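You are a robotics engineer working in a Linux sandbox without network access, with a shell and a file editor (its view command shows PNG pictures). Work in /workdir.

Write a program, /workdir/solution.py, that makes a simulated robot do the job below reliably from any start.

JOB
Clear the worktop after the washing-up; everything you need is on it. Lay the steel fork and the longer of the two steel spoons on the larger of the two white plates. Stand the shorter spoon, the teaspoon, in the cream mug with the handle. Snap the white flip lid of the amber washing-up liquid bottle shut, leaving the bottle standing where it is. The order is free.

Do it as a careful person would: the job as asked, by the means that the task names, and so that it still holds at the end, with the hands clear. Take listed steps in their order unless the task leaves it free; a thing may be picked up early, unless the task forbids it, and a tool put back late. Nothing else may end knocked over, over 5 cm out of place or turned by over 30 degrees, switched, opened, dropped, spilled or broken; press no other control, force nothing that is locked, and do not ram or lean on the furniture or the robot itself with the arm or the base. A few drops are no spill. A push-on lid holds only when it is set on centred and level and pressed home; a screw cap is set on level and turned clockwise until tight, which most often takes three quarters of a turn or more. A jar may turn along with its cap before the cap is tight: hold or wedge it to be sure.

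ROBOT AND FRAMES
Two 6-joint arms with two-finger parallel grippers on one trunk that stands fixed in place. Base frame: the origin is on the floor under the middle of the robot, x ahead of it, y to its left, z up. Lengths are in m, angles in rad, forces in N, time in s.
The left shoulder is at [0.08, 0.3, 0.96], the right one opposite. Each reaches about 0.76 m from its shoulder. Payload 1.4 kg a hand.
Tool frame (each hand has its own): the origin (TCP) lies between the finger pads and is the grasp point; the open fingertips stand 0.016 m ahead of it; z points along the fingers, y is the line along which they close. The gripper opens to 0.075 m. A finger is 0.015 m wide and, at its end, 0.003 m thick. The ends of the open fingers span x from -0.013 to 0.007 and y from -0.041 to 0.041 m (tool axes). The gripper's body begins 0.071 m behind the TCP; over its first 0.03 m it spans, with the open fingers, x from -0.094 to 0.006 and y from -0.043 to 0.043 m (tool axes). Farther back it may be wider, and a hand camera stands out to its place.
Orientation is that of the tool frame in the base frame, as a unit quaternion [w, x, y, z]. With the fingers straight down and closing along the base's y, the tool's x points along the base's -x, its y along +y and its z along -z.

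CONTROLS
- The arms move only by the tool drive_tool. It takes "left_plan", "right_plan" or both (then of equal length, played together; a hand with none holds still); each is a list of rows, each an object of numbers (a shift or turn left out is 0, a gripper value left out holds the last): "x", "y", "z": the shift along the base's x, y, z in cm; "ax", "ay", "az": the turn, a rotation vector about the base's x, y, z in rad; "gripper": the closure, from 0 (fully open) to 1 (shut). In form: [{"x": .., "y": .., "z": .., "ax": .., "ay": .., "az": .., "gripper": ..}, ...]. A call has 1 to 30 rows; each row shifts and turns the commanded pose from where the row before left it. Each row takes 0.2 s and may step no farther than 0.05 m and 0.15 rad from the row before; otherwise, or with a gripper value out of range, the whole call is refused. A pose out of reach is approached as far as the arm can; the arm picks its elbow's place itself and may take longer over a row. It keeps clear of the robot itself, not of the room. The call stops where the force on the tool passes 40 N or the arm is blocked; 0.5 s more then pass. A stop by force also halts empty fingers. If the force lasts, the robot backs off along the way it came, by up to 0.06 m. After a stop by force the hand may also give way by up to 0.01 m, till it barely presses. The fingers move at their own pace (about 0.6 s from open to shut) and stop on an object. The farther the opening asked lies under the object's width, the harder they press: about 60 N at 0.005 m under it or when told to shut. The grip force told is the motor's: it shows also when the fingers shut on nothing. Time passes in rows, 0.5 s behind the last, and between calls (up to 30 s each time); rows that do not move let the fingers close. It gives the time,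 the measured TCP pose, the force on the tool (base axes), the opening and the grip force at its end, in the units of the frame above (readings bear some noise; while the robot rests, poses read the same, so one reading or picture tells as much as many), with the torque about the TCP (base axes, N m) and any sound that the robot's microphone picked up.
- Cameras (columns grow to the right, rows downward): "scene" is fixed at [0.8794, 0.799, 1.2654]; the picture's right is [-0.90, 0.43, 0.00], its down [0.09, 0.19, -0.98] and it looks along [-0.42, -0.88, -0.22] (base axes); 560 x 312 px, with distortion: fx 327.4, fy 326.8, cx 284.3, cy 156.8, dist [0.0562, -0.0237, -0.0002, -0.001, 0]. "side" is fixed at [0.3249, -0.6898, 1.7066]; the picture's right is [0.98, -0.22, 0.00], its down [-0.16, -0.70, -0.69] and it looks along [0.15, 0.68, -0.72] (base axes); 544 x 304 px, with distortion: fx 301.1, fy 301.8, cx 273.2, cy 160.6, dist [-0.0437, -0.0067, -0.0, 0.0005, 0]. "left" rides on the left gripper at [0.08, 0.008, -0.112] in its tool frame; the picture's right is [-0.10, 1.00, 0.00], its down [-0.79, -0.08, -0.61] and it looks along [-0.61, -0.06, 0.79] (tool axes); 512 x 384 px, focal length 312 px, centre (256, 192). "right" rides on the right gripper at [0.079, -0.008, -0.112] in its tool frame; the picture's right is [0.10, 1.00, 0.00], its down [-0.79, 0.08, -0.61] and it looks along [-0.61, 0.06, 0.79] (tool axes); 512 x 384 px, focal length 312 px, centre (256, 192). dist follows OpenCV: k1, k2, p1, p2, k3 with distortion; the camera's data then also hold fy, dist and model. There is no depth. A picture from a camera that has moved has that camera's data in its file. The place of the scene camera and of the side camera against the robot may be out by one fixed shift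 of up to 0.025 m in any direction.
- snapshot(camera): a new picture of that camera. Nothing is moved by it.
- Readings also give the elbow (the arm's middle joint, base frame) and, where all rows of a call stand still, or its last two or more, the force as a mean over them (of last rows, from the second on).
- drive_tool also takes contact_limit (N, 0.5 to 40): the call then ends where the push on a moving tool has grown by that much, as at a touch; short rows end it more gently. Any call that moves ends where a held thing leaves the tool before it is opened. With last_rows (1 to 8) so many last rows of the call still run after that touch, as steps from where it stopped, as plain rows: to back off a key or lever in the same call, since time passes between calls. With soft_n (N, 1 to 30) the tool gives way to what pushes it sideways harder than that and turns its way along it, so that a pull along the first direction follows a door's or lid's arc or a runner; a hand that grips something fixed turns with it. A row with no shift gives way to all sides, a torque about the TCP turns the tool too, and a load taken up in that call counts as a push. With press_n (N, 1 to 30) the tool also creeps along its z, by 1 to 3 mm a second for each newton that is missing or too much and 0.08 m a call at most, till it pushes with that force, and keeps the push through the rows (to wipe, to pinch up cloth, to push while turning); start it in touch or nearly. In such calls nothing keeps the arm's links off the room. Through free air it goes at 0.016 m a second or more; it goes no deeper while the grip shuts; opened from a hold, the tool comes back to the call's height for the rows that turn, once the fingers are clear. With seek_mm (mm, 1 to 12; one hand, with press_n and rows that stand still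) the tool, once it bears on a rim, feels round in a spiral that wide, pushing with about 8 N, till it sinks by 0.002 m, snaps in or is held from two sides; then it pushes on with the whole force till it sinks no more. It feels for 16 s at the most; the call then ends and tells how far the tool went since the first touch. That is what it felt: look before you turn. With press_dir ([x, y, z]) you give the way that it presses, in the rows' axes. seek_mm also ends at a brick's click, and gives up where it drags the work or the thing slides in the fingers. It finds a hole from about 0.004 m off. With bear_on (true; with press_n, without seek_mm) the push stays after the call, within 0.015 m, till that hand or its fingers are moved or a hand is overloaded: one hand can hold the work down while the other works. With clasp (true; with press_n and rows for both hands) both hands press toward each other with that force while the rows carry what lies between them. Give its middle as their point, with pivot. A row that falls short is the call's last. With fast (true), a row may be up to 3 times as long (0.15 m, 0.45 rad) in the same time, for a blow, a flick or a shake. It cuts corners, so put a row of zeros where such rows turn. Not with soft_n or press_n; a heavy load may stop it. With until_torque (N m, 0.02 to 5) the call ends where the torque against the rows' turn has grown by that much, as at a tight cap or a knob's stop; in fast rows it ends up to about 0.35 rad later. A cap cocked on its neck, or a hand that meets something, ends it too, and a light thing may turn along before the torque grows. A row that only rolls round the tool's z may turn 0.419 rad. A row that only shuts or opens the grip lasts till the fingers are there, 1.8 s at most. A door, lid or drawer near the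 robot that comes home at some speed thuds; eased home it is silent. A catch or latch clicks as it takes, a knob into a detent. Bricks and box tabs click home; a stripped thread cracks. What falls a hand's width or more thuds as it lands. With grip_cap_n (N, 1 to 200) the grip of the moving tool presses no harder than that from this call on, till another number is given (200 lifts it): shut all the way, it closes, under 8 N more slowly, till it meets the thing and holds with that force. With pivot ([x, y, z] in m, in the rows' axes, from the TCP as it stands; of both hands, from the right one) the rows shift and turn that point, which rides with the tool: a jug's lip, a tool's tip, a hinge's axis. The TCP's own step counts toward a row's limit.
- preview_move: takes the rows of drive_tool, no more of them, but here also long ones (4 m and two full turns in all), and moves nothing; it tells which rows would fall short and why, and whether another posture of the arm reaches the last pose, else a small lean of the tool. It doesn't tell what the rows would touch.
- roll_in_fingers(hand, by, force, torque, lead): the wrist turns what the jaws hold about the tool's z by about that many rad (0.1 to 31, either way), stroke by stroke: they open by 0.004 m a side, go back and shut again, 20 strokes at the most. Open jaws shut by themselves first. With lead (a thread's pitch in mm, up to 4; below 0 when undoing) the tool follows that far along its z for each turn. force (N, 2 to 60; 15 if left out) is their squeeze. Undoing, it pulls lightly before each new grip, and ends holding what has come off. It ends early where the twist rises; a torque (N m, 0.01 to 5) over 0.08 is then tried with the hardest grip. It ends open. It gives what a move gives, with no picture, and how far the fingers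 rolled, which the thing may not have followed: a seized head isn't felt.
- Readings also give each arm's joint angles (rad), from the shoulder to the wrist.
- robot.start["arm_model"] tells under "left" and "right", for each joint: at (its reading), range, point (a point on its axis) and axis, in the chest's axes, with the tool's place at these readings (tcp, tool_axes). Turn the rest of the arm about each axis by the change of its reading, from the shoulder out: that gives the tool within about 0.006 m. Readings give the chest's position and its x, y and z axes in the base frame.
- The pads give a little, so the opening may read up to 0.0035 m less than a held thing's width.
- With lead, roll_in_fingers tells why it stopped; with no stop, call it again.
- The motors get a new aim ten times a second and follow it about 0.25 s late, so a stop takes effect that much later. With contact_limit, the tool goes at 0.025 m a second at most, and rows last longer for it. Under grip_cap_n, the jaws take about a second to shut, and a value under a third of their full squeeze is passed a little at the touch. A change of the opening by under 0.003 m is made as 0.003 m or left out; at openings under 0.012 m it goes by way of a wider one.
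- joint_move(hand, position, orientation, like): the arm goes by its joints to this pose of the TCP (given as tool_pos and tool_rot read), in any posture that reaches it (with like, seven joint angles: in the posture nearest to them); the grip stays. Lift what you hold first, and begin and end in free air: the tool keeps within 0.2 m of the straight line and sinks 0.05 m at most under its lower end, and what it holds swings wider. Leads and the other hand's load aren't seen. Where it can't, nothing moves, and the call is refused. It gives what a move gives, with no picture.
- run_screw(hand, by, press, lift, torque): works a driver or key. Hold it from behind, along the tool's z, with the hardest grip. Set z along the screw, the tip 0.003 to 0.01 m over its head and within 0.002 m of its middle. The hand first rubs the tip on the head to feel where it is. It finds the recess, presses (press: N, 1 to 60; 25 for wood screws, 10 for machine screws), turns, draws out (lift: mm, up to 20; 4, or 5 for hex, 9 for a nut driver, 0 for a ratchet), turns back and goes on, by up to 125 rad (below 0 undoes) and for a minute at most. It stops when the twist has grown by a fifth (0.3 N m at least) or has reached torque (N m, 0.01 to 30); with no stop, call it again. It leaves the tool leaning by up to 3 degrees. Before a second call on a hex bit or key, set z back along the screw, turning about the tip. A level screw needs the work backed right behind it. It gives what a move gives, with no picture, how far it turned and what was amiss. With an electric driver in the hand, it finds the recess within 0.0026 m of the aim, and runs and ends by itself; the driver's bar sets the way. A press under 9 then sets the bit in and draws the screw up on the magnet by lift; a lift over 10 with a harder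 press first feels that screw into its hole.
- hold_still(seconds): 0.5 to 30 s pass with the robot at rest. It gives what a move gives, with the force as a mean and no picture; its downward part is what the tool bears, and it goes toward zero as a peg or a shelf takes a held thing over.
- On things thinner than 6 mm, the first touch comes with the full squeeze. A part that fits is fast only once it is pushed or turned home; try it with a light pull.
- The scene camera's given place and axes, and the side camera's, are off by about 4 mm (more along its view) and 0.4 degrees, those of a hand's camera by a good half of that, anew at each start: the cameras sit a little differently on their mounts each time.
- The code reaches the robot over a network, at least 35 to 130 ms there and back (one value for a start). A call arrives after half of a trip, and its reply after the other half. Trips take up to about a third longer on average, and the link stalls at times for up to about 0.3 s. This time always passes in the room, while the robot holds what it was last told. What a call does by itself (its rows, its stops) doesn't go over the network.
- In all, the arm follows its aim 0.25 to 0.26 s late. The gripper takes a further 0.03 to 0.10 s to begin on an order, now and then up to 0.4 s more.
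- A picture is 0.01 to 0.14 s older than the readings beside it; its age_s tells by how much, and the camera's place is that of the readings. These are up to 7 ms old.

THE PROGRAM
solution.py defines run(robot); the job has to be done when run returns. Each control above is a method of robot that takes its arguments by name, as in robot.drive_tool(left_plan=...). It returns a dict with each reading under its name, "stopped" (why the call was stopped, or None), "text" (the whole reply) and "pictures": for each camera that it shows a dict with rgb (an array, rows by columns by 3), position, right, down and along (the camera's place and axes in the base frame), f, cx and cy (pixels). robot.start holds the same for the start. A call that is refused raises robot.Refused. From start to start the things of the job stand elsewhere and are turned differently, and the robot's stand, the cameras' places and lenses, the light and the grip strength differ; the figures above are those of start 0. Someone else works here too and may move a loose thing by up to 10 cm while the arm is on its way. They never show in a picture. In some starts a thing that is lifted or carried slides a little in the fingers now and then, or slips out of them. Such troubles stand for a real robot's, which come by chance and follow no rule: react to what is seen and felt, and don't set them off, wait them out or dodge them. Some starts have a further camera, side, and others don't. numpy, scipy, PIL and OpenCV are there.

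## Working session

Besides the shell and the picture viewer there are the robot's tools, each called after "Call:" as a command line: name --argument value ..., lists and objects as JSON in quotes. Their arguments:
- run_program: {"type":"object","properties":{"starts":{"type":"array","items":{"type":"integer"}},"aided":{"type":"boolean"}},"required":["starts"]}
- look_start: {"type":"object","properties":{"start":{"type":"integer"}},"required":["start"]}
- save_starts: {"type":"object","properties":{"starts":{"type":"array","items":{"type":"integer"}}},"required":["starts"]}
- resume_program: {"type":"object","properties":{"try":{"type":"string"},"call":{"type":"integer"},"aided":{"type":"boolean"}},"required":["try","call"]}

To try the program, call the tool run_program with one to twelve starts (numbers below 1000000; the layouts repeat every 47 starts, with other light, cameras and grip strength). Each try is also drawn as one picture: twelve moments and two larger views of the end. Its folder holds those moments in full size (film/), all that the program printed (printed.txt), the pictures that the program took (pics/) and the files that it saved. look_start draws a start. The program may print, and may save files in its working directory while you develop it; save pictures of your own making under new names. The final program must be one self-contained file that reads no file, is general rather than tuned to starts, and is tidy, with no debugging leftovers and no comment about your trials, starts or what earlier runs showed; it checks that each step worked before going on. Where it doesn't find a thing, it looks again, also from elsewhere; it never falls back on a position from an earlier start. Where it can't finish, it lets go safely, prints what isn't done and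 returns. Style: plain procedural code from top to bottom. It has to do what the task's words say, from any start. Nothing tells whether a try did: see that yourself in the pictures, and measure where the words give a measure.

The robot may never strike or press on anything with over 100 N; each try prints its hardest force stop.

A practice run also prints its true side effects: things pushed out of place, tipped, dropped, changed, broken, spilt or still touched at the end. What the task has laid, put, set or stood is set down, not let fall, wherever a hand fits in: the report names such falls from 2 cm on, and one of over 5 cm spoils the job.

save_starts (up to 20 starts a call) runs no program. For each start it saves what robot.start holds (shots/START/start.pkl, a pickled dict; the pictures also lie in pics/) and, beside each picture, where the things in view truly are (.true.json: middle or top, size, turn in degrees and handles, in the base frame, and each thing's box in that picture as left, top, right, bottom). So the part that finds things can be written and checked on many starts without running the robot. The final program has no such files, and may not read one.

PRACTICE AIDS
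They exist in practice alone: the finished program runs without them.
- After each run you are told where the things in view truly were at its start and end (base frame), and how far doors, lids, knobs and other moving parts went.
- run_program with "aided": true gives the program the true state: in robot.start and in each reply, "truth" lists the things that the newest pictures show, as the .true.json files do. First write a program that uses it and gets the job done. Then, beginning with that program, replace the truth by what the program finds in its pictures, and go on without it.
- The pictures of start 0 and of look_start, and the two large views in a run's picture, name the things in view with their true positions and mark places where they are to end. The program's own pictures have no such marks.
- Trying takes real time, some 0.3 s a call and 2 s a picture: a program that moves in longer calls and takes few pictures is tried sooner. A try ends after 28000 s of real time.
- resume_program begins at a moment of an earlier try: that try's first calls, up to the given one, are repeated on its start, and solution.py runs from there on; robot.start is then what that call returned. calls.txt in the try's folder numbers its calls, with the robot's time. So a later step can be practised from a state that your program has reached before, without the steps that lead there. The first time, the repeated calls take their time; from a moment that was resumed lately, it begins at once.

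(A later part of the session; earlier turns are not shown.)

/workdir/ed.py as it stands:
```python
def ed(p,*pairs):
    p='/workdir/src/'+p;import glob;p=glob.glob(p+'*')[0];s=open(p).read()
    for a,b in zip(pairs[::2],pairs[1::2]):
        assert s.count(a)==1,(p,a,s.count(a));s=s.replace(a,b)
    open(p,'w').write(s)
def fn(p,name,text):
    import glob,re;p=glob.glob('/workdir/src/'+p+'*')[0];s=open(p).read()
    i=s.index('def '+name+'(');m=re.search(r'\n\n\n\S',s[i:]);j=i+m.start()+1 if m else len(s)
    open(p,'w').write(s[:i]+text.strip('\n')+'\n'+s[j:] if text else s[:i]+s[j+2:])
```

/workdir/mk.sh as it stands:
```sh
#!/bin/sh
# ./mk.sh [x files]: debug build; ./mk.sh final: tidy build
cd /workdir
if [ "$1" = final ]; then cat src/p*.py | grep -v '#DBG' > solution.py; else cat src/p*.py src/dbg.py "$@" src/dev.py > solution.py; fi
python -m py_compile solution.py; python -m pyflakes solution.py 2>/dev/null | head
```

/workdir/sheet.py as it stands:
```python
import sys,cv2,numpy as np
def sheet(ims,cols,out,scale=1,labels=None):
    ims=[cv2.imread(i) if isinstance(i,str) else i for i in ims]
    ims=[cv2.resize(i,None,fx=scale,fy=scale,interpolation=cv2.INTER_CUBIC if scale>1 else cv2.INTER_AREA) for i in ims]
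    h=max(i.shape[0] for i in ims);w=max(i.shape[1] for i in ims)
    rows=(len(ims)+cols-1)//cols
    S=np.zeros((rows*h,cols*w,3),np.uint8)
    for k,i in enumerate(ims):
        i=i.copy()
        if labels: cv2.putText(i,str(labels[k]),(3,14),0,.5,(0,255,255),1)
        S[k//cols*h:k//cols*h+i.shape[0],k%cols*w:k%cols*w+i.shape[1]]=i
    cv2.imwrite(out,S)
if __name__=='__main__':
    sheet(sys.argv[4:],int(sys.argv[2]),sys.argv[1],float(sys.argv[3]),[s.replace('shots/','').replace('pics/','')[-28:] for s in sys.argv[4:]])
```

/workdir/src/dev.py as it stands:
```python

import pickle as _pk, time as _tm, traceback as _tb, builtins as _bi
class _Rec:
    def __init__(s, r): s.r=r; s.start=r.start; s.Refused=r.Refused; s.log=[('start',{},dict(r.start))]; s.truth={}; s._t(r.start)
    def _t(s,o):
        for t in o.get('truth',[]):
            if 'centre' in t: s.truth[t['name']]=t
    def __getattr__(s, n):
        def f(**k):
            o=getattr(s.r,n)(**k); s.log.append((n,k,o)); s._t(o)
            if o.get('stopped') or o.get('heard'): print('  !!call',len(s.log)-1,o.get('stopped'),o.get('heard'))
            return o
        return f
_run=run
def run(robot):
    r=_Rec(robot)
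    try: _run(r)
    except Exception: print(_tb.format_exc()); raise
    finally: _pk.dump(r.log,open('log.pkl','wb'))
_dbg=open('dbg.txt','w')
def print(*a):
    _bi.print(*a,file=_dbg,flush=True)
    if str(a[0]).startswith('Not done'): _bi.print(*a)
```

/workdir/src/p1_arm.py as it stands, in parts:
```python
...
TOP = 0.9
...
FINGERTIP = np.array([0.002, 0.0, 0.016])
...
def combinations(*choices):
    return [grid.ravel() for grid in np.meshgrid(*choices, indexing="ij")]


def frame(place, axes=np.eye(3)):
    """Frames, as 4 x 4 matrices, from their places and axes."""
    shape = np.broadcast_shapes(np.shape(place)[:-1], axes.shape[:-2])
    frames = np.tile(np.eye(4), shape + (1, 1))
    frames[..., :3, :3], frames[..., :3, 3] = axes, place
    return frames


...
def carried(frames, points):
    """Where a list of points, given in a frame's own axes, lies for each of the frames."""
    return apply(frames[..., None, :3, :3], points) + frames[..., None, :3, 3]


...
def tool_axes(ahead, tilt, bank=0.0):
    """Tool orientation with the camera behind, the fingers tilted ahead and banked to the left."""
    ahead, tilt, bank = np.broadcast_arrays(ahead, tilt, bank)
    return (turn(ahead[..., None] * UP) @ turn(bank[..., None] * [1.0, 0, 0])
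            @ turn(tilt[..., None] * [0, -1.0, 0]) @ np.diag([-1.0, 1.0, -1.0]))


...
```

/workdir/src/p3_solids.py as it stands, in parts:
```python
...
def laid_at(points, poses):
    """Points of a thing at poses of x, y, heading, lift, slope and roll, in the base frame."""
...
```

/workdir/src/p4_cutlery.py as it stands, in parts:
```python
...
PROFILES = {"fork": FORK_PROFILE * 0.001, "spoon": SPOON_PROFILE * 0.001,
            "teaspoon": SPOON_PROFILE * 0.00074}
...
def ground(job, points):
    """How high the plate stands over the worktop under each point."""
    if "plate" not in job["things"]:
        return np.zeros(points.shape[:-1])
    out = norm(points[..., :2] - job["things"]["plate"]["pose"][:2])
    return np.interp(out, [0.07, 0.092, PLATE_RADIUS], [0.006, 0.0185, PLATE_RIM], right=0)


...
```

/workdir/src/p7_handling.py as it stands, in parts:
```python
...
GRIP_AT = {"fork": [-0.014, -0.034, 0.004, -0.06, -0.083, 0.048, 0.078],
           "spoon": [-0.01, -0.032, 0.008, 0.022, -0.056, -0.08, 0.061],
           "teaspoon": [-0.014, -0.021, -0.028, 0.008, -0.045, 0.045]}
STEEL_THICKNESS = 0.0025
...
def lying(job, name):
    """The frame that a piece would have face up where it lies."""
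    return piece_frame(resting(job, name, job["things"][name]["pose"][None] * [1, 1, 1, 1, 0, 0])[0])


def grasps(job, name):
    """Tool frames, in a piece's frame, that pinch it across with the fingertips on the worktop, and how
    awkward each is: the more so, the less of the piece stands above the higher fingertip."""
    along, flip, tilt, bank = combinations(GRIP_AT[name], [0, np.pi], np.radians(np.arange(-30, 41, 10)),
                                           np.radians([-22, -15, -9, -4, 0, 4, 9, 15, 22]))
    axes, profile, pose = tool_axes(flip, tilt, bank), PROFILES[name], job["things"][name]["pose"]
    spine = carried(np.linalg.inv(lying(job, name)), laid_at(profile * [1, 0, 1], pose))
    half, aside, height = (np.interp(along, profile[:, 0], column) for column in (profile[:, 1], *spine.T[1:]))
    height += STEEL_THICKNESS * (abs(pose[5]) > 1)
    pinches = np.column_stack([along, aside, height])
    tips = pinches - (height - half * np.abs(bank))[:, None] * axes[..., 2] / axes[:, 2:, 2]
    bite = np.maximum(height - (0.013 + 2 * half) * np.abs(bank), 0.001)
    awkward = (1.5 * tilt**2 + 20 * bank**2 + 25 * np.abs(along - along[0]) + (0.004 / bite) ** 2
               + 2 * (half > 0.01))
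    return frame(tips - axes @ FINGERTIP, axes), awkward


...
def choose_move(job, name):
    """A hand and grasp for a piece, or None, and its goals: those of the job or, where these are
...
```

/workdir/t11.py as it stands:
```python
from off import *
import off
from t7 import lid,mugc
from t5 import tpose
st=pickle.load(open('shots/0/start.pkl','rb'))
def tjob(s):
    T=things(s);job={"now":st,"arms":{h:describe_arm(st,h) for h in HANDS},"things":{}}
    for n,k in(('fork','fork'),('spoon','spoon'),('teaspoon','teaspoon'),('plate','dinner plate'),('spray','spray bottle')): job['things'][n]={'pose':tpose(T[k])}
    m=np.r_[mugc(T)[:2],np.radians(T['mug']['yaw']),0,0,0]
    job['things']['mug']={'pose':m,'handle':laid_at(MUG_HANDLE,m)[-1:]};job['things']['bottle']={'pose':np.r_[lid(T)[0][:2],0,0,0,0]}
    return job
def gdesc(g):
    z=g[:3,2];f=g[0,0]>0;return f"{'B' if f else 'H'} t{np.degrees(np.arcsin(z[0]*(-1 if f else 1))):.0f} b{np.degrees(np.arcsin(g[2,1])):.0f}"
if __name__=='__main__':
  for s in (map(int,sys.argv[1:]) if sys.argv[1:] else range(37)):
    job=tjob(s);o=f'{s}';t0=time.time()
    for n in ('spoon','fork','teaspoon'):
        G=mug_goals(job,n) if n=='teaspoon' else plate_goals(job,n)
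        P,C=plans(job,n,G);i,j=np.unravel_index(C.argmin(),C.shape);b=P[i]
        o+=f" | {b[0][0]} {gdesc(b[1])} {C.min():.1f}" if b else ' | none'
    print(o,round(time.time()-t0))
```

View /workdir/v/a.png

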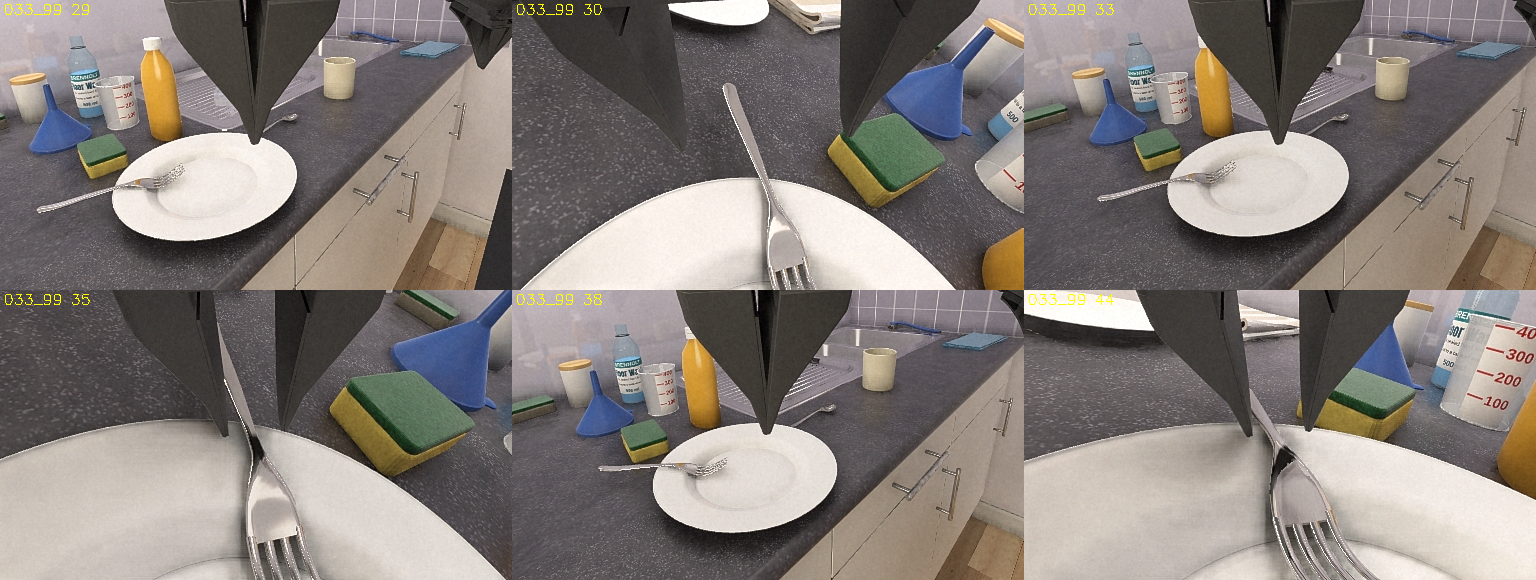

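```bash
cd /workdir && rm -rf src_old7 && cp -r src src_old7 && cat dry.py | head -60; cat ed.py; grep -n "^note" runs/033_start99/dbg.txt | head -8; grep -n "PLATE_RIM" src/p3_solids.py | head -3; sed -n '/^def map_worktop/,/^def [a-z_]*(.*):$/p;/^def on_worktop/,/^$/p' src/p2_views.py src/p3_solids.py
```

```text
# dry.py [-r] layouts: control flow + planning with perfect kinematics and stubbed vision; -r = random extra shifts of the pieces
import off
from off import *
from t11 import tjob
import builtins
def dry(s,seed=None,verbose=False):
    W=tjob(s)['things'];T=things(s);from t7 import lid
    start=pickle.load(open(f'shots/{s}/start.pkl','rb'));out=[];edge=W['spray']['pose'][0]-.13;J={}
    if seed is not None:
        rng=np.random.default_rng(seed*100+s)
        for n in PROFILES:
            for _ in range(200):
                p=W[n]['pose']+np.r_[rng.uniform(.04,.1)*level(np.float64(rng.uniform(0,6.3)))[:2],rng.uniform(-.6,.6),0,0,0];pts=laid_at(surround(n,.005),p)
                if pts[:,0].min()>edge and (pts[:,0]<edge+np.where(pts[:,1]<W['spray']['pose'][1]-.45,.22,.27)).all() and crowding({'things':W},n,piece_frame(p[None]),(n,))[0]<2.5: W[n]['pose']=p;break
    P0={n:W[n]['pose'][:3].round(2).tolist() for n in PROFILES}
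    class R:
        Refused=KeyError;held=None;lid=70;truth={};log=[0]
        def __init__(r): r.start=start;r.s={k:v for k,v in start.items()}
        def drive_tool(r,**k):
            (key,rows),=[(a,b) for a,b in k.items() if 'plan' in a];h=key[:-5];p,a=read_pose(r.s,h);r.s=dict(r.s,stopped=None,heard=None);arm=J['arms'][h] if J else None
            for w in rows:
                d=np.array([w.get(c,0) for c in 'xyz'])/100;t=np.array([w.get(c,0) for c in('ax','ay','az')]);assert norm(d)<=.05 and norm(t)<=.15
                p=p+d;a=turn(t)@a
                if arm and inverse(arm,p,a)[1]<-.01: out.append('LIMIT');verbose and builtins.print('LIMIT',[sys._getframe(i).f_code.co_name for i in(3,4,5)],*inverse(arm,p,a))
                if 'gripper' in w:
                    assert 0<=w['gripper']<=1
                    wd=(1-w['gripper'])*.075
                    if wd>.005 and r.held:
                        f=frame(p,a)@r.held[1];n=r.held[0];r.held=None
                        if abs(f[2,0])>.7: W.pop(n)
                        else: W[n]['pose']=resting({'things':W},n,flat_poses(f[None,:2,3],[heading(f[:3,0])]))[0]
                    if wd==0 and not r.held and r.s[h+'_width']>0:
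                        for n in PROFILES.keys()&W.keys():
                            q=carried(np.linalg.inv(piece_frame(W[n]['pose']))@frame(p,a),FINGERTIP[None])[0]
                            if abs(q[0])<.097 and abs(q[1])<.012 and q[2]<.006: r.held=n,np.linalg.inv(backed(frame(p,a),.006))@piece_frame(W[n]['pose'])
                    r.s[h+'_width']=.007 if r.held and wd==0 else wd
            cap=np.r_[W['bottle']['pose'][:2],TOP+CAP_TOP]
            if r.lid and norm(carried(frame(p,a),PAD[None])[0]-cap-.004*UP)<.012 and carried(frame(p,a),PAD[None])[0,2]<cap[2]+.009: r.lid=0;r.s['heard']='click'
            r.s[h+'_tool_pos']=p;r.s[h+'_tool_rot']=Rotation.from_matrix(a).as_quat()[[3,0,1,2]];return r.s
    r=R()
    def look(job,hand):
        J.update(job);arm=job['arms'][hand];t=tool_now(job,hand)
        v={'hand':hand,'rgb':np.zeros((290,512,3),np.uint8),'f':312.,'centre':np.float32([256,192]),'place':carried(t,arm['camera'][None])[0],'axes':t[:3,:3]@arm['camera_axes']};job['views'].append(v);return v
    def note(job,n,views,*a):
        if n in W: job['things'][n]=dict(W[n],views=[]);return True
    g=map_points(TOP,.025).reshape(-1,3);g=g[(g[:,0]>edge+.015)&(g[:,0]<edge+np.where(g[:,1]<W['spray']['pose'][1]-.55,.2,.24))]
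    def travel(job,hand,tool,load=None):
        ok=TR(job,hand,tool,load)
        if not ok: out.append('NOWAY:'+sys._getframe(1).f_code.co_name)
        return ok
    def pr(*a):
        if verbose: builtins.print(*a)
        if a[0]=='==': out.append(f'{a[1][:2]} {a[2][0]} {a[3]} {str(a[4])[0]};')
        if str(a[0]).startswith('Not'): out.append(' '.join(a).upper())
    vars(off).update(look=look,note=note,confirm=lambda *a:True,find_piece=lambda j,v,n,*a:(W[n]['pose'],1),map_worktop=lambda job,v:job.update(front=edge-.01),find_solid=lambda v,n,*a:(W[n]['pose'],1),print=pr,travel=travel,
        on_worktop=lambda job,p,m:((p[...,0]>edge+.015)&(p[...,0]<edge+.225)&(ground(job,p)==0)),
        find_leaning_handle=lambda v,m:(np.r_[m[0]+.045,m[1],1.02],float('teaspoon' not in W)),cap_shift=lambda *a:(np.zeros(3),1),read_lid=lambda *a:(lid(T)[1],np.radians(r.lid),1))
    off.run(r);o=' '.join(dict.fromkeys(out) if 'LIMIT' in out else out);return o+(str(P0) if 'NOT' in o and seed is not None else '')
TR=off.travel
if __name__=='__main__':
def ed(p,*pairs):
    p='/workdir/src/'+p;import glob;p=glob.glob(p+'*')[0];s=open(p).read()
    for a,b in zip(pairs[::2],pairs[1::2]):
        assert s.count(a)==1,(p,a,s.count(a));s=s.replace(a,b)
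    open(p,'w').write(s)
def fn(p,name,text):
    import glob,re;p=glob.glob('/workdir/src/'+p+'*')[0];s=open(p).read()
    i=s.index('def '+name+'(');m=re.search(r'\n\n\n\S',s[i:]);j=i+m.start()+1 if m else len(s)
    open(p,'w').write(s[:i]+text.strip('\n')+'\n'+s[j:] if text else s[:i]+s[j+2:])
1:note plate [ 0.499 -0.032  0.     0.     0.     0.   ] 0.77 v0+12
2:note mug [ 0.532 -0.502  0.     0.     0.     0.   ] 0.45 v0+12
3:note bottle [ 0.703 -0.09   0.181  0.     0.     0.   ] 0.54 v0+12
4:note spray [ 0.5    0.4   -1.571  0.     0.     0.   ] 0.88 v0+12
5:note fork [0.565 0.238 4.589 0.    0.    0.   ] 0.75 v0+12
6:note teaspoon [ 0.544 -0.251  4.587 -0.     0.    -0.004] 0.76 v0+12
7:note spoon [ 0.397  0.281 -1.374 -0.     0.    -0.032] 0.63 v0+12
40:note fork [ 0.602  0.182  4.593 -0.     0.    -0.004] 0.81 v22+3
6:PLATE_RADIUS, PLATE_RIM = 0.135, 0.024
13:    "plate": ("white", "lighter", [(a, PLATE_RIM, PLATE_RADIUS, PLATE_RADIUS) for a in range(0, 360, 10)]),
def map_worktop(job, views):
    """Note the wide stretches that look like worktop or whose speckle has tied two views, and the
    foremost of such ties, which lie along the front edge."""
    spots = [[9.0, 9.0, TOP]]
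    for a, b, pixels, others in job["ties"]:
        sound = norm(tie_equations(job["views"][a], job["views"][b], pixels, others)[0]) < 3
        spots.extend(onto_level(job["views"][a], pixels[sound], TOP))
    points = map_points(TOP, 0.005)
    bare = (KDTree(spots).query(points)[0] < 0.02) | (colour_share(views, "bare", points) > 0.4)
    bare = ndimage.binary_closing(ndimage.binary_opening(bare, iterations=2), iterations=5)
    stretches = ndimage.label(bare)[0]
    job["worktop"] = np.float32(bare & (np.bincount(stretches.ravel())[stretches] > 1500))
    job["front"] = np.percentile(np.array(spots)[:, 0], 1)


def on_worktop(job, points, margin):
def on_worktop(job, points, margin):
    """Tell whether each point is over the worktop and by a margin behind its front edge."""
    cells = (points[..., :2] - MAP_CORNER) / 0.005
    return (sample(job["worktop"], cells[..., ::-1]) > 0.5) & (points[..., 0] > job["front"] + margin)
```

```bash
cd /workdir && export OMP_NUM_THREADS=1 OPENBLAS_NUM_THREADS=1 && cat > t52.py <<'E'
import off
from off import *
from t11 import tjob
job=tjob(5)
job.update(missed=[],front=.36)
edge=.37
vars(off).update(on_worktop=lambda job,p,m:((p[...,0]>edge+.015)&(p[...,0]<edge+.225)&(ground(job,p)==0)))
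job['things']['plate']['pose'][:2]=.499,-.032
for pose in ([0.58,0.076,4.03,0.014,0.15,0.064],[0.59,0.061,3.658,0.014,0.135,0],[0.559,0.065,4.289,0.015,-0.12,-0.032],[0.602,0.182,4.593,0,0,0]):
    job['things']['fork']['pose']=np.array(pose)
    c,g,t=choose_move(job,'fork');print(pose,c and (c[0],gdesc(c[1])),t)
E
python t52.py
python - <<'E'
from ed import *
ed('p7','''    bite = np.maximum(height - (0.013 + 2 * half) * np.abs(bank), 0.001)
''','''    beside = carried(lying(job, name), pinches + [[[x, y, 0]] for x in (-0.006, 0.006) for y in (-0.012, 0.012)])
    depth = np.minimum(height, (beside[..., 2] - TOP - ground(job, beside)).min(0))
    bite = np.maximum(depth - (0.013 + 2 * half) * np.abs(bank), 0.001)
''')
E
./mk.sh; python t52.py
```

```text
[0.58, 0.076, 4.03, 0.014, 0.15, 0.064] ('left', 'B t20 b-22 s4') plate
[0.59, 0.061, 3.658, 0.014, 0.135, 0] ('left', 'B t40 b-15 s4') plate
[0.559, 0.065, 4.289, 0.015, -0.12, -0.032] ('right', 'B t40 b0 s4') plate
[0.602, 0.182, 4.593, 0, 0, 0] ('left', 'B t-0 b-22 s2') plate
[0.58, 0.076, 4.03, 0.014, 0.15, 0.064] ('right', 'B t40 b-9 s81') None
[0.59, 0.061, 3.658, 0.014, 0.135, 0] ('left', 'B t40 b-15 s-12') plate
[0.559, 0.065, 4.289, 0.015, -0.12, -0.032] ('right', 'B t40 b0 s4') plate
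[0.602, 0.182, 4.593, 0, 0, 0] ('left', 'B t-0 b-22 s2') plate
```

```bash
cd /workdir && export OMP_NUM_THREADS=1 OPENBLAS_NUM_THREADS=1 && python - <<'E'
from ed import *
fn('p7','grasps','''
def grasps(job, name):
    """Tool frames, in a piece's frame, that pinch it across with the fingertips down on its ground, and how
    awkward each is: the more so, the less of the piece stands above the higher fingertip."""
    along, flip, tilt, bank = combinations(GRIP_AT[name], [0, np.pi], np.radians(np.arange(-30, 41, 10)),
                                           np.radians([-22, -15, -9, -4, 0, 4, 9, 15, 22]))
    axes, profile, pose = tool_axes(flip, tilt, bank), PROFILES[name], job["things"][name]["pose"]
    spine = carried(np.linalg.inv(lying(job, name)), laid_at(profile * [1, 0, 1], pose))
    half, aside, height = (np.interp(along, profile[:, 0], column) for column in (profile[:, 1], *spine.T[1:]))
    height += STEEL_THICKNESS * (abs(pose[5]) > 1)
    pinches = np.column_stack([along, aside, height])
    beside = carried(lying(job, name), pinches + [[[x, y, 0]] for x in (-0.006, 0.006) for y in (-0.012, 0.012)])
    depth = np.clip((beside[..., 2] - TOP - ground(job, beside)).min(0), 0, np.maximum(height, 0.012))
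    tips = pinches - (depth - half * np.abs(bank))[:, None] * axes[..., 2] / axes[:, 2:, 2]
    bite = np.maximum(depth - (0.013 + 2 * half) * np.abs(bank), 0.001)
    awkward = (1.5 * tilt**2 + 20 * bank**2 + 25 * np.abs(along - along[0]) + (0.004 / bite) ** 2
               + 2 * (half > 0.01))
    return frame(tips - axes @ FINGERTIP, axes), awkward
''')
E
./mk.sh; python t52.py; tail -8 dry.py; (time python dry.py 0 1 2 3 4 5 6 7) 2>&1 | tail -14
```

```text
[0.58, 0.076, 4.03, 0.014, 0.15, 0.064] ('left', 'B t30 b-22 s-14') plate
[0.59, 0.061, 3.658, 0.014, 0.135, 0] ('left', 'B t40 b-15 s-15') plate
[0.559, 0.065, 4.289, 0.015, -0.12, -0.032] ('right', 'B t40 b0 s9') plate
[0.602, 0.182, 4.593, 0, 0, 0] ('left', 'B t-0 b-22 s2') plate
        find_leaning_handle=lambda v,m:(np.r_[m[0]+.045,m[1],1.02],float('teaspoon' not in W)),cap_shift=lambda *a:(np.zeros(3),1),read_lid=lambda *a:(lid(T)[1],np.radians(r.lid),1))
    off.run(r);o=' '.join(dict.fromkeys(out) if 'LIMIT' in out else out);return o+(str(P0) if 'NOT' in o and seed is not None else '')
TR=off.travel
if __name__=='__main__':
    A=sys.argv[1:];seed=int(A.pop(0)[2:]) if A and A[0].startswith('-r') else None
    for s in (map(int,A) if A else range(37)):
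        o=dry(s,seed,len(A)==1)
        if A or any(w in o for w in('NO','LIMIT')): print(s,o,flush=True)
0 fo l B t20 b-9 s-14 p; sp l B t20 b-4 s-11 p; te r H t30 b0 s-32 m;
1 fo l B t20 b-9 s-14 p; sp l B t30 b-9 s-10 p; te r B t-10 b0 s-25 m;
2 fo l B t20 b-4 s-14 p; sp l B t20 b0 s-11 p; te r B t-0 b0 s-23 m;
3 fo l H t0 b22 s6 p; sp r H t30 b-4 s-10 p; te r B t10 b0 s-28 m;
4 fo l B t20 b-15 s-13 p; sp l B t30 b-15 s-10 p; te r B t30 b9 s8 N; te r B t-10 b0 s-17 m;
5 fo l B t30 b-15 s4 p; sp l H t30 b4 s-10 p; te r H t0 b9 s10 N; te r B t-10 b0 s-17 m;
6 fo l H t30 b0 s-15 p; sp l B t30 b-9 s-10 p; te r H t30 b0 s-32 m;
7 fo l H t20 b-4 s-14 p; sp l B t20 b-9 s-10 p; te r B t0 b4 s-23 m;

real	1m11.281s
user	1m10.157s
sys	0m0.929s
```

Call:
run_program --starts '[105,106,107,108,109,110,111,99]'

```text
start 105: the program ran to its end; ended at 364 s after 189 calls; force stops 0; side effects: none; picture: runs/034_start105/film.png
truly, at the start (base frame, m): fork middle [0.525, 0.301, 0.911], turned -90.0 degrees; dinner plate middle [0.5, 0.067, 0.912], turned -90.0 degrees; spoon middle [0.49, 0.33, 0.909], turned -90.0 degrees; teaspoon middle [0.451, -0.195, 0.907], turned -180.0 degrees; mug top [0.425, -0.31, 0.907], turned -73.0 degrees; flip lid of the washing-up liquid middle [0.729, 0.02, 1.113], turned to 70.0 degrees (shut 0.0, open 150.0); mug middle [0.43, -0.327, 0.947], turned -73.0 degrees; spray bottle middle [0.5, 0.503, 1.035], turned -90.0 degrees; spray bottle trigger middle [0.5, 0.539, 1.125], turned to -0.0 degrees (shut 0.0, open 20.0)
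truly, at the end (base frame, m): fork middle [0.516, 0.059, 0.922], turned -139.0 degrees; dinner plate middle [0.5, 0.067, 0.912], turned -90.0 degrees; spoon middle [0.494, 0.1, 0.921], turned -149.0 degrees; teaspoon middle [0.44, -0.324, 0.97], turned 137.0 degrees; mug top [0.425, -0.31, 0.907], turned -73.0 degrees; flip lid of the washing-up liquid middle [0.72, 0.009, 1.101], turned to -0.0 degrees (shut 0.0, open 150.0); mug middle [0.43, -0.327, 0.947], turned -73.0 degrees; spray bottle middle [0.5, 0.503, 1.035], turned -90.0 degrees; spray bottle trigger middle [0.5, 0.539, 1.125], turned to -0.0 degrees (shut 0.0, open 20.0)
truly, parts that move: flip lid of the washing-up liquid turns from 0 (shut) to 150 (open) degrees: 70 at the start, -0 to 70 on the way, -0 at the end; spray bottle trigger turns from 0 (shut) to 20 (open) degrees: -0 at the start, -0 to -0 on the way, -0 at the end; top drawer unit drawer slides from 0 (shut) to 665 (open) mm: 0 at the start, 0 to 0 on the way, 0 at the end; middle cupboard drawer slides from 0 (shut) to 665 (open) mm: 0 at the start, 0 to 0 on the way, 0 at the end

start 106: the program ran to its end; ended at 357 s after 190 calls; force stops 1, the hardest at 40 N; side effects: none; picture: runs/034_start106/film.png
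truly, at the start (base frame, m): fork middle [0.609, 0.257, 0.911], turned 170.0 degrees; dinner plate middle [0.55, 0.017, 0.912], turned -90.0 degrees; spoon middle [0.452, 0.304, 0.909], turned -87.0 degrees; teaspoon middle [0.479, -0.22, 0.907], turned 160.0 degrees; mug top [0.512, -0.378, 0.907], turned -175.0 degrees; flip lid of the washing-up liquid middle [0.757, -0.088, 1.113], turned to 70.0 degrees (shut 0.0, open 150.0); mug middle [0.494, -0.38, 0.947], turned -175.0 degrees; spray bottle middle [0.55, 0.453, 1.035], turned -90.0 degrees; spray bottle trigger middle [0.55, 0.489, 1.125], turned to -0.0 degrees (shut 0.0, open 20.0); middle cupboard drawer middle [0.725, -0.32, 0.777], slid to 0.0 (shut 0.0, open 0.665); top drawer unit drawer middle [0.725, 0.24, 0.777], slid to 0.0 (shut 0.0, open 0.665)
truly, at the end (base frame, m): fork middle [0.532, 0.002, 0.923], turned 121.0 degrees; dinner plate middle [0.55, 0.017, 0.912], turned -90.0 degrees; spoon middle [0.569, 0.029, 0.924], turned -56.0 degrees; teaspoon middle [0.525, -0.391, 0.969], turned 139.0 degrees; mug top [0.512, -0.378, 0.907], turned -174.0 degrees; flip lid of the washing-up liquid middle [0.75, -0.075, 1.101], turned to -0.0 degrees (shut 0.0, open 150.0); mug middle [0.494, -0.38, 0.947], turned -174.0 degrees; spray bottle middle [0.55, 0.453, 1.035], turned -90.0 degrees; spray bottle trigger middle [0.55, 0.489, 1.125], turned to -0.0 degrees (shut 0.0, open 20.0)
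truly, parts that move: flip lid of the washing-up liquid turns from 0 (shut) to 150 (open) degrees: 70 at the start, -0 to 70 on the way, -0 at the end; spray bottle trigger turns from 0 (shut) to 20 (open) degrees: -0 at the start, -0 to -0 on the way, -0 at the end; middle cupboard drawer slides from 0 (shut) to 665 (open) mm: 0 at the start, 0 to 0 on the way, 0 at the end; top drawer unit drawer slides from 0 (shut) to 665 (open) mm: 0 at the start, 0 to 0 on the way, 0 at the end; second drawer unit drawer slides from 0 (shut) to 665 (open) mm: 0 at the start, 0 to 0 on the way, 0 at the end

start 107: the program ran to its end; ended at 417 s after 217 calls; force stops 0; side effects: none; picture: runs/034_start107/film.png
truly, at the start (base frame, m): fork middle [0.525, 0.301, 0.911], turned -90.0 degrees; dinner plate middle [0.5, 0.067, 0.912], turned -90.0 degrees; spoon middle [0.414, 0.338, 0.909], turned -128.0 degrees; teaspoon middle [0.526, -0.129, 0.907], turned 1.0 degrees; mug top [0.437, -0.34, 0.907], turned 129.0 degrees; flip lid of the washing-up liquid middle [0.723, -0.026, 1.113], turned to 70.0 degrees (shut 0.0, open 150.0); mug middle [0.426, -0.326, 0.947], turned 129.0 degrees; spray bottle middle [0.5, 0.503, 1.035], turned -90.0 degrees; top drawer unit drawer middle [0.675, 0.29, 0.777], slid to 0.0 (shut 0.0, open 0.665); middle cupboard drawer middle [0.675, -0.27, 0.777], slid to 0.0 (shut 0.0, open 0.665); side plate middle [0.71, 0.455, 0.91], turned -90.0 degrees; sponge middle [0.71, 0.14, 0.916]; second drawer unit drawer middle [0.675, 0.29, 0.633], slid to 0.0 (shut 0.0, open 0.665)
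truly, at the end (base frame, m): fork middle [0.513, 0.052, 0.922], turned -150.0 degrees; dinner plate middle [0.5, 0.067, 0.912], turned -90.0 degrees; spoon middle [0.503, 0.096, 0.921], turned -160.0 degrees; teaspoon middle [0.45, -0.32, 0.972], turned -135.0 degrees; mug top [0.437, -0.34, 0.907], turned 129.0 degrees; flip lid of the washing-up liquid middle [0.71, -0.018, 1.101], turned to -0.0 degrees (shut 0.0, open 150.0); mug middle [0.426, -0.326, 0.947], turned 129.0 degrees; spray bottle middle [0.5, 0.503, 1.035], turned -90.0 degrees
truly, parts that move: flip lid of the washing-up liquid turns from 0 (shut) to 150 (open) degrees: 70 at the start, -0 to 70 on the way, -0 at the end; top drawer unit drawer slides from 0 (shut) to 665 (open) mm: 0 at the start, 0 to 0 on the way, 0 at the end; middle cupboard drawer slides from 0 (shut) to 665 (open) mm: 0 at the start, 0 to 0 on the way, 0 at the end; second drawer unit drawer slides from 0 (shut) to 665 (open) mm: 0 at the start, 0 to 0 on the way, 0 at the end; spray bottle trigger turns from 0 (shut) to 20 (open) degrees: -0 at the start, -0 to -0 on the way, -0 at the end

start 108: the program ran to its end; ended at 366 s after 188 calls; force stops 0; side effects: none; picture: runs/034_start108/film.png
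truly, at the start (base frame, m): fork middle [0.441, 0.291, 0.911], turned -92.0 degrees; dinner plate middle [0.5, 0.017, 0.912], turned -90.0 degrees; spoon middle [0.49, 0.28, 0.909], turned -90.0 degrees; teaspoon middle [0.438, -0.332, 0.907], turned -6.0 degrees; mug top [0.57, -0.218, 0.907], turned -77.0 degrees; flip lid of the washing-up liquid middle [0.692, -0.05, 1.113], turned to 70.0 degrees (shut 0.0, open 150.0); spray bottle middle [0.5, 0.453, 1.035], turned -90.0 degrees; mug middle [0.574, -0.235, 0.947], turned -77.0 degrees; middle cupboard drawer middle [0.675, -0.32, 0.777], slid to 0.0 (shut 0.0, open 0.665); top drawer unit drawer middle [0.675, 0.24, 0.777], slid to 0.0 (shut 0.0, open 0.665); side plate middle [0.71, 0.405, 0.91], turned -90.0 degrees
truly, at the end (base frame, m): fork middle [0.508, -0.003, 0.923], turned 180.0 degrees; dinner plate middle [0.5, 0.018, 0.912], turned -90.0 degrees; spoon middle [0.511, 0.048, 0.921], turned -177.0 degrees; teaspoon middle [0.587, -0.237, 0.973], turned 127.0 degrees; mug top [0.57, -0.218, 0.907], turned -77.0 degrees; flip lid of the washing-up liquid middle [0.706, -0.043, 1.101], turned to -0.0 degrees (shut 0.0, open 150.0); spray bottle middle [0.5, 0.453, 1.035], turned -90.0 degrees; mug middle [0.574, -0.235, 0.947], turned -77.0 degrees
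truly, parts that move: flip lid of the washing-up liquid turns from 0 (shut) to 150 (open) degrees: 70 at the start, -0 to 70 on the way, -0 at the end; middle cupboard drawer slides from 0 (shut) to 665 (open) mm: 0 at the start, 0 to 0 on the way, 0 at the end; top drawer unit drawer slides from 0 (shut) to 665 (open) mm: 0 at the start, 0 to 0 on the way, 0 at the end; spray bottle trigger turns from 0 (shut) to 20 (open) degrees: -0 at the start, -0 to -0 on the way, -0 at the end

start 109: the program ran to its end; ended at 358 s after 189 calls; force stops 0; side effects: none; picture: runs/034_start109/film.png
truly, at the start (base frame, m): fork middle [0.475, 0.351, 0.911], turned -90.0 degrees; dinner plate middle [0.45, 0.117, 0.912], turned -90.0 degrees; spoon middle [0.44, 0.38, 0.909], turned -90.0 degrees; teaspoon middle [0.456, -0.168, 0.907], turned -143.0 degrees; mug top [0.498, -0.301, 0.907], turned 165.0 degrees; flip lid of the washing-up liquid middle [0.69, 0.02, 1.113], turned to 70.0 degrees (shut 0.0, open 150.0); spray bottle middle [0.45, 0.553, 1.035], turned -90.0 degrees; spray bottle trigger middle [0.45, 0.589, 1.125], turned to -0.0 degrees (shut 0.0, open 20.0); mug middle [0.481, -0.296, 0.947], turned 165.0 degrees; side plate middle [0.66, 0.505, 0.91], turned -90.0 degrees
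truly, at the end (base frame, m): fork middle [0.44, 0.139, 0.923], turned -150.0 degrees; dinner plate middle [0.45, 0.117, 0.912], turned -90.0 degrees; spoon middle [0.468, 0.104, 0.921], turned -150.0 degrees; teaspoon middle [0.515, -0.291, 0.97], turned -149.0 degrees; mug top [0.498, -0.301, 0.907], turned 165.0 degrees; flip lid of the washing-up liquid middle [0.681, 0.009, 1.101], turned to -0.0 degrees (shut 0.0, open 150.0); spray bottle middle [0.45, 0.553, 1.035], turned -90.0 degrees; spray bottle trigger middle [0.45, 0.589, 1.125], turned to -0.0 degrees (shut 0.0, open 20.0); mug middle [0.481, -0.296, 0.947], turned 165.0 degrees
truly, parts that move: flip lid of the washing-up liquid turns from 0 (shut) to 150 (open) degrees: 70 at the start, -0 to 70 on the way, -0 at the end; spray bottle trigger turns from 0 (shut) to 20 (open) degrees: -0 at the start, -0 to -0 on the way, -0 at the end; tank lid turns from 0 (shut) to 160 (open) degrees: 141.2 at the start, 141.2 to 141.2 on the way, 141.2 at the end; middle cupboard drawer slides from 0 (shut) to 665 (open) mm: 0 at the start, 0 to 0 on the way, 0 at the end; top drawer unit drawer slides from 0 (shut) to 665 (open) mm: 0 at the start, 0 to 0 on the way, 0 at the end

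start 110: the program ran to its end; ended at 419 s after 222 calls; force stops 0; side effects: none; picture: runs/034_start110/film.png
truly, at the start (base frame, m): fork middle [0.635, 0.297, 0.911], turned -163.0 degrees; dinner plate middle [0.5, 0.067, 0.912], turned -90.0 degrees; spoon middle [0.443, 0.334, 0.909], turned 84.0 degrees; teaspoon middle [0.513, -0.15, 0.907], turned -113.0 degrees; flip lid of the washing-up liquid middle [0.706, 0.001, 1.113], turned to 70.0 degrees (shut 0.0, open 150.0); mug middle [0.506, -0.372, 0.947], turned -166.0 degrees; spray bottle middle [0.5, 0.503, 1.035], turned -90.0 degrees; top drawer unit drawer middle [0.675, 0.29, 0.777], slid to 0.0 (shut 0.0, open 0.665); middle cupboard drawer middle [0.675, -0.27, 0.777], slid to 0.0 (shut 0.0, open 0.665); spray bottle trigger middle [0.5, 0.539, 1.125], turned to -0.0 degrees (shut 0.0, open 20.0); side plate middle [0.71, 0.455, 0.91], turned -90.0 degrees; sponge middle [0.71, 0.14, 0.916]; second drawer unit drawer middle [0.675, 0.29, 0.633], slid to 0.0 (shut 0.0, open 0.665)
truly, at the end (base frame, m): fork middle [0.508, 0.046, 0.923], turned -164.0 degrees; dinner plate middle [0.5, 0.068, 0.912], turned -90.0 degrees; spoon middle [0.5, 0.085, 0.924], turned 15.0 degrees; teaspoon middle [0.537, -0.353, 0.97], turned -139.0 degrees; mug top [0.523, -0.368, 0.907], turned -166.0 degrees; flip lid of the washing-up liquid middle [0.691, 0.005, 1.101], turned to -0.0 degrees (shut 0.0, open 150.0); spray bottle middle [0.5, 0.503, 1.035], turned -90.0 degrees; mug middle [0.506, -0.372, 0.947], turned -166.0 degrees; spray bottle trigger middle [0.5, 0.539, 1.125], turned to -0.0 degrees (shut 0.0, open 20.0)
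truly, parts that move: flip lid of the washing-up liquid turns from 0 (shut) to 150 (open) degrees: 70 at the start, -0 to 72.3 on the way, -0 at the end; top drawer unit drawer slides from 0 (shut) to 665 (open) mm: 0 at the start, 0 to 0 on the way, 0 at the end; middle cupboard drawer slides from 0 (shut) to 665 (open) mm: 0 at the start, 0 to 0 on the way, 0 at the end; spray bottle trigger turns from 0 (shut) to 20 (open) degrees: -0 at the start, -0 to -0 on the way, -0 at the end; second drawer unit drawer slides from 0 (shut) to 665 (open) mm: 0 at the start, 0 to 0 on the way, 0 at the end; tank lid turns from 0 (shut) to 160 (open) degrees: 141.2 at the start, 141.2 to 141.2 on the way, 141.2 at the end

start 111: the program ran to its end; ended at 366 s after 192 calls; force stops 0; side effects: none; picture: runs/034_start111/film.png
truly, at the start (base frame, m): fork middle [0.525, 0.301, 0.911], turned -90.0 degrees; dinner plate middle [0.47, 0.031, 0.912], turned 97.0 degrees; spoon middle [0.49, 0.33, 0.909], turned -90.0 degrees; teaspoon middle [0.405, -0.24, 0.907], turned -122.0 degrees; mug top [0.478, -0.4, 0.907], turned 9.0 degrees; flip lid of the washing-up liquid middle [0.704, 0.041, 1.113], turned to 70.0 degrees (shut 0.0, open 150.0); mug middle [0.496, -0.397, 0.947], turned 9.0 degrees; spray bottle middle [0.5, 0.503, 1.035], turned -90.0 degrees; middle cupboard drawer middle [0.675, -0.27, 0.777], slid to 0.0 (shut 0.0, open 0.665); top drawer unit drawer middle [0.675, 0.29, 0.777], slid to 0.0 (shut 0.0, open 0.665); spray bottle trigger middle [0.5, 0.539, 1.125], turned to -0.0 degrees (shut 0.0, open 20.0); side plate middle [0.71, 0.455, 0.91], turned -90.0 degrees; sponge middle [0.71, 0.14, 0.916]; second drawer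 unit drawer middle [0.675, 0.29, 0.633], slid to 0.0 (shut 0.0, open 0.665)
truly, at the end (base frame, m): fork middle [0.47, 0.053, 0.922], turned -165.0 degrees; dinner plate middle [0.47, 0.031, 0.912], turned 97.0 degrees; spoon middle [0.487, 0.014, 0.921], turned -168.0 degrees; teaspoon middle [0.494, -0.389, 0.969], turned -159.0 degrees; mug top [0.478, -0.4, 0.907], turned 9.0 degrees; flip lid of the washing-up liquid middle [0.709, 0.026, 1.101], turned to -0.0 degrees (shut 0.0, open 150.0); mug middle [0.496, -0.397, 0.947], turned 9.0 degrees; spray bottle middle [0.5, 0.503, 1.035], turned -90.0 degrees; spray bottle trigger middle [0.5, 0.539, 1.125], turned to -0.0 degrees (shut 0.0, open 20.0)
truly, parts that move: flip lid of the washing-up liquid turns from 0 (shut) to 150 (open) degrees: 70 at the start, -0 to 70 on the way, -0 at the end; middle cupboard drawer slides from 0 (shut) to 665 (open) mm: 0 at the start, 0 to 0 on the way, 0 at the end; top drawer unit drawer slides from 0 (shut) to 665 (open) mm: 0 at the start, 0 to 0 on the way, 0 at the end; spray bottle trigger turns from 0 (shut) to 20 (open) degrees: -0 at the start, -0 to -0 on the way, -0 at the end; second drawer unit drawer slides from 0 (shut) to 665 (open) mm: 0 at the start, 0 to 0 on the way, 0 at the end

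start 99: the program ran to its end; ended at 393 s after 204 calls; force stops 0; side effects: none; picture: runs/034_start99/film.png
truly, at the start (base frame, m): fork middle [0.569, 0.24, 0.911], turned -97.0 degrees; dinner plate middle [0.5, -0.033, 0.912], turned -90.0 degrees; spoon middle [0.397, 0.283, 0.909], turned -79.0 degrees; teaspoon middle [0.547, -0.253, 0.907], turned -98.0 degrees; mug top [0.535, -0.509, 0.907], turned -42.0 degrees; flip lid of the washing-up liquid middle [0.706, -0.079, 1.113], turned to 70.0 degrees (shut 0.0, open 150.0); spray bottle middle [0.5, 0.403, 1.035], turned -90.0 degrees; mug middle [0.548, -0.521, 0.947], turned -42.0 degrees; spray bottle trigger middle [0.5, 0.439, 1.125], turned to -0.0 degrees (shut 0.0, open 20.0); middle cupboard drawer middle [0.675, -0.37, 0.777], slid to 0.0 (shut 0.0, open 0.665); top drawer unit drawer middle [0.675, 0.19, 0.777], slid to 0.0 (shut 0.0, open 0.665); side plate middle [0.71, 0.355, 0.91], turned -90.0 degrees
truly, at the end (base frame, m): fork middle [0.517, -0.024, 0.922], turned 132.0 degrees; dinner plate middle [0.5, -0.033, 0.912], turned -90.0 degrees; spoon middle [0.495, -0.054, 0.922], turned -50.0 degrees; teaspoon middle [0.549, -0.5, 0.968], turned -146.0 degrees; mug top [0.535, -0.509, 0.907], turned -42.0 degrees; flip lid of the washing-up liquid middle [0.709, -0.094, 1.101], turned to -0.0 degrees (shut 0.0, open 150.0); spray bottle middle [0.5, 0.403, 1.035], turned -90.0 degrees; spray bottle trigger middle [0.5, 0.439, 1.125], turned to -0.0 degrees (shut 0.0, open 20.0); mug middle [0.548, -0.521, 0.947], turned -42.0 degrees
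truly, parts that move: flip lid of the washing-up liquid turns from 0 (shut) to 150 (open) degrees: 70 at the start, -0 to 70 on the way, -0 at the end; spray bottle trigger turns from 0 (shut) to 20 (open) degrees: -0 at the start, -0 to -0 on the way, -0 at the end; middle cupboard drawer slides from 0 (shut) to 665 (open) mm: 0 at the start, 0 to 0 on the way, 0 at the end; top drawer unit drawer slides from 0 (shut) to 665 (open) mm: 0 at the start, 0 to 0 on the way, 0 at the end; tank lid turns from 0 (shut) to 160 (open) degrees: 141.2 at the start, 141.2 to 141.2 on the way, 141.2 at the end
```

```bash
cd /workdir && python anom.py 34 | cut -c1-200; echo; grep -v "^   \(way\|press\)" runs/034_start106/dbg.txt | cut -c1-160 | grep -B14 -A4 "force on the tool"
```

```text
## 034_start105
== fork left B t20 b-9 s-14 plate
  confirm fork v21 [1 2 0] seen 0.75 score 0.02
  == fork left B t10 b-22 s3 plate
## 034_start106
== spoon left H t30 b4 s-10 plate
  !!call 124 stopped in row 6 (left hand): the force on the tool passed its limit at 40 N (the readings are from after the stop); the commande
## 034_start107
  cap shift [ 0.002 -0.004 -0.004] 0.42 away -0.5
== spoon left B t20 b0 s-11 plate
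  !!call 125 stopped in row 11 (left hand): the held thing left the tool; the commanded pose is now the measured one None
  over c125 tipz 56 err [-2 84 11] [ 0.1 -0.5 11.6] F [-0. 0. 0.] w 0.0 40.0
  == spoon left B t20 b0 s-10 plate
== teaspoon right H t40 b0 s-25 mug
  confirm mug v43 [ 0 -1 0] seen 0.22 score 0.0
  confirm mug v45 [0 0 0] seen 0.26 score 0.0
  confirm mug v46 [0 0 0] seen 0.56 score 0.23
## 034_start108
## 034_start109
== teaspoon right B t10 b0 s-28 mug
  confirm mug v39 [0 0 0] seen 0.56 score 0.36
## 034_start110
  == teaspoon right B t20 b0 s-13 None
  == teaspoon right B t-10 b0 s-17 mug
## 034_start111
== fork left B t20 b-9 s-14 plate
  confirm fork v22 [ 1 -3 10] seen 0.75 score 0.02
  MISSED c81 tipz 19 err [-3 -6 19] [-0. 0. -0.3] F [-2. -1. -0.] w 0.0259 0.0
  == fork left B t10 b-9 s-15 plate
## 034_start99
== fork left B t30 b-15 s4 plate
  confirm fork v22 [1 1 0] seen 0.93 score 0.07
  MISSED c90 tipz 19 err [ -6 -10 18] [-0.2 0.1 -0.2] F [-12. 4. -3.] w 0.0241 0.0
  == fork left B t40 b-15 s4 plate
== spoon left H t30 b4 s-10 plate
  confirm spoon v33 [ 1 3 -42] seen 0.89 score 0.39

  lifted c88 tipz 48 err [0 0 2] [-0.1 -0.3 -0.1] F [-7.  1. -2.] w 0.0068 50.0
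  over c90 tipz 45 err [0 0 0] [ 0.1  0.  -0.2] F [ 2. -1. -0.] w 0.0068 49.8
  confirm plate v23 [ 1 -2  0] seen 0.28 score 0.97
  low c96 tipz 22 err [-1  1  0] [0.2 0.1 0.1] F [-1.  1. -3.] w 0.0068 50.0
  confirm plate v24 [0 0 0] seen 0.28 score 0.88
  end c98 tipz 18 err [-1  1  2] [0.2 0.1 0.1] F [ 6. -5.  1.] w 0.0068 50.5
note fork [ 0.526  0.008  2.127  0.015 -0.03   0.268] 0.86 v25+3
== spoon left H t30 b4 s-10 plate
  hover c109 tipz 69 err [1 1 4] [ 0.9 -0.6 -0.1] F [-4. -2. -0.] w 0.0 38.7
  confirm spoon v28 [  3   0 -10] seen 0.89 score 0.51
  confirm spoon v29 [ 0 -1  0] seen 0.57 score 0.69
  near c115 tipz 17 err [0 1 0] [ 0.1 -0.  -0.1] F [1. 0. 2.] w 0.0252 0.0
  down c116 tipz 3 err [0 3 2] [0.1 0.1 0.5] F [2. 3. 8.] w 0.0252 0.2
  lifted c119 tipz 40 err [-1  1 -5] [0.1 0.8 0.2] F [-1.  0. -2.] w 0.0068 49.8
  !!call 124 stopped in row 6 (left hand): the force on the tool passed its limit at 40 N (the readings are from after the stop); the commanded pose is now the 
  over c125 tipz 45 err [ 2 -1  0] [-0.1 -0.4  0.1] F [-4.  2. -3.] w 0.0068 49.9
  confirm plate v30 [ 0 -1  0] seen 0.33 score 0.45
  low c130 tipz 22 err [-1 -1  0] [-0.   0.1 -0. ] F [ 3. -1.  2.] w 0.0068 50.1
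  confirm plate v31 [2 1 0] seen 0.28 score 0.77
```

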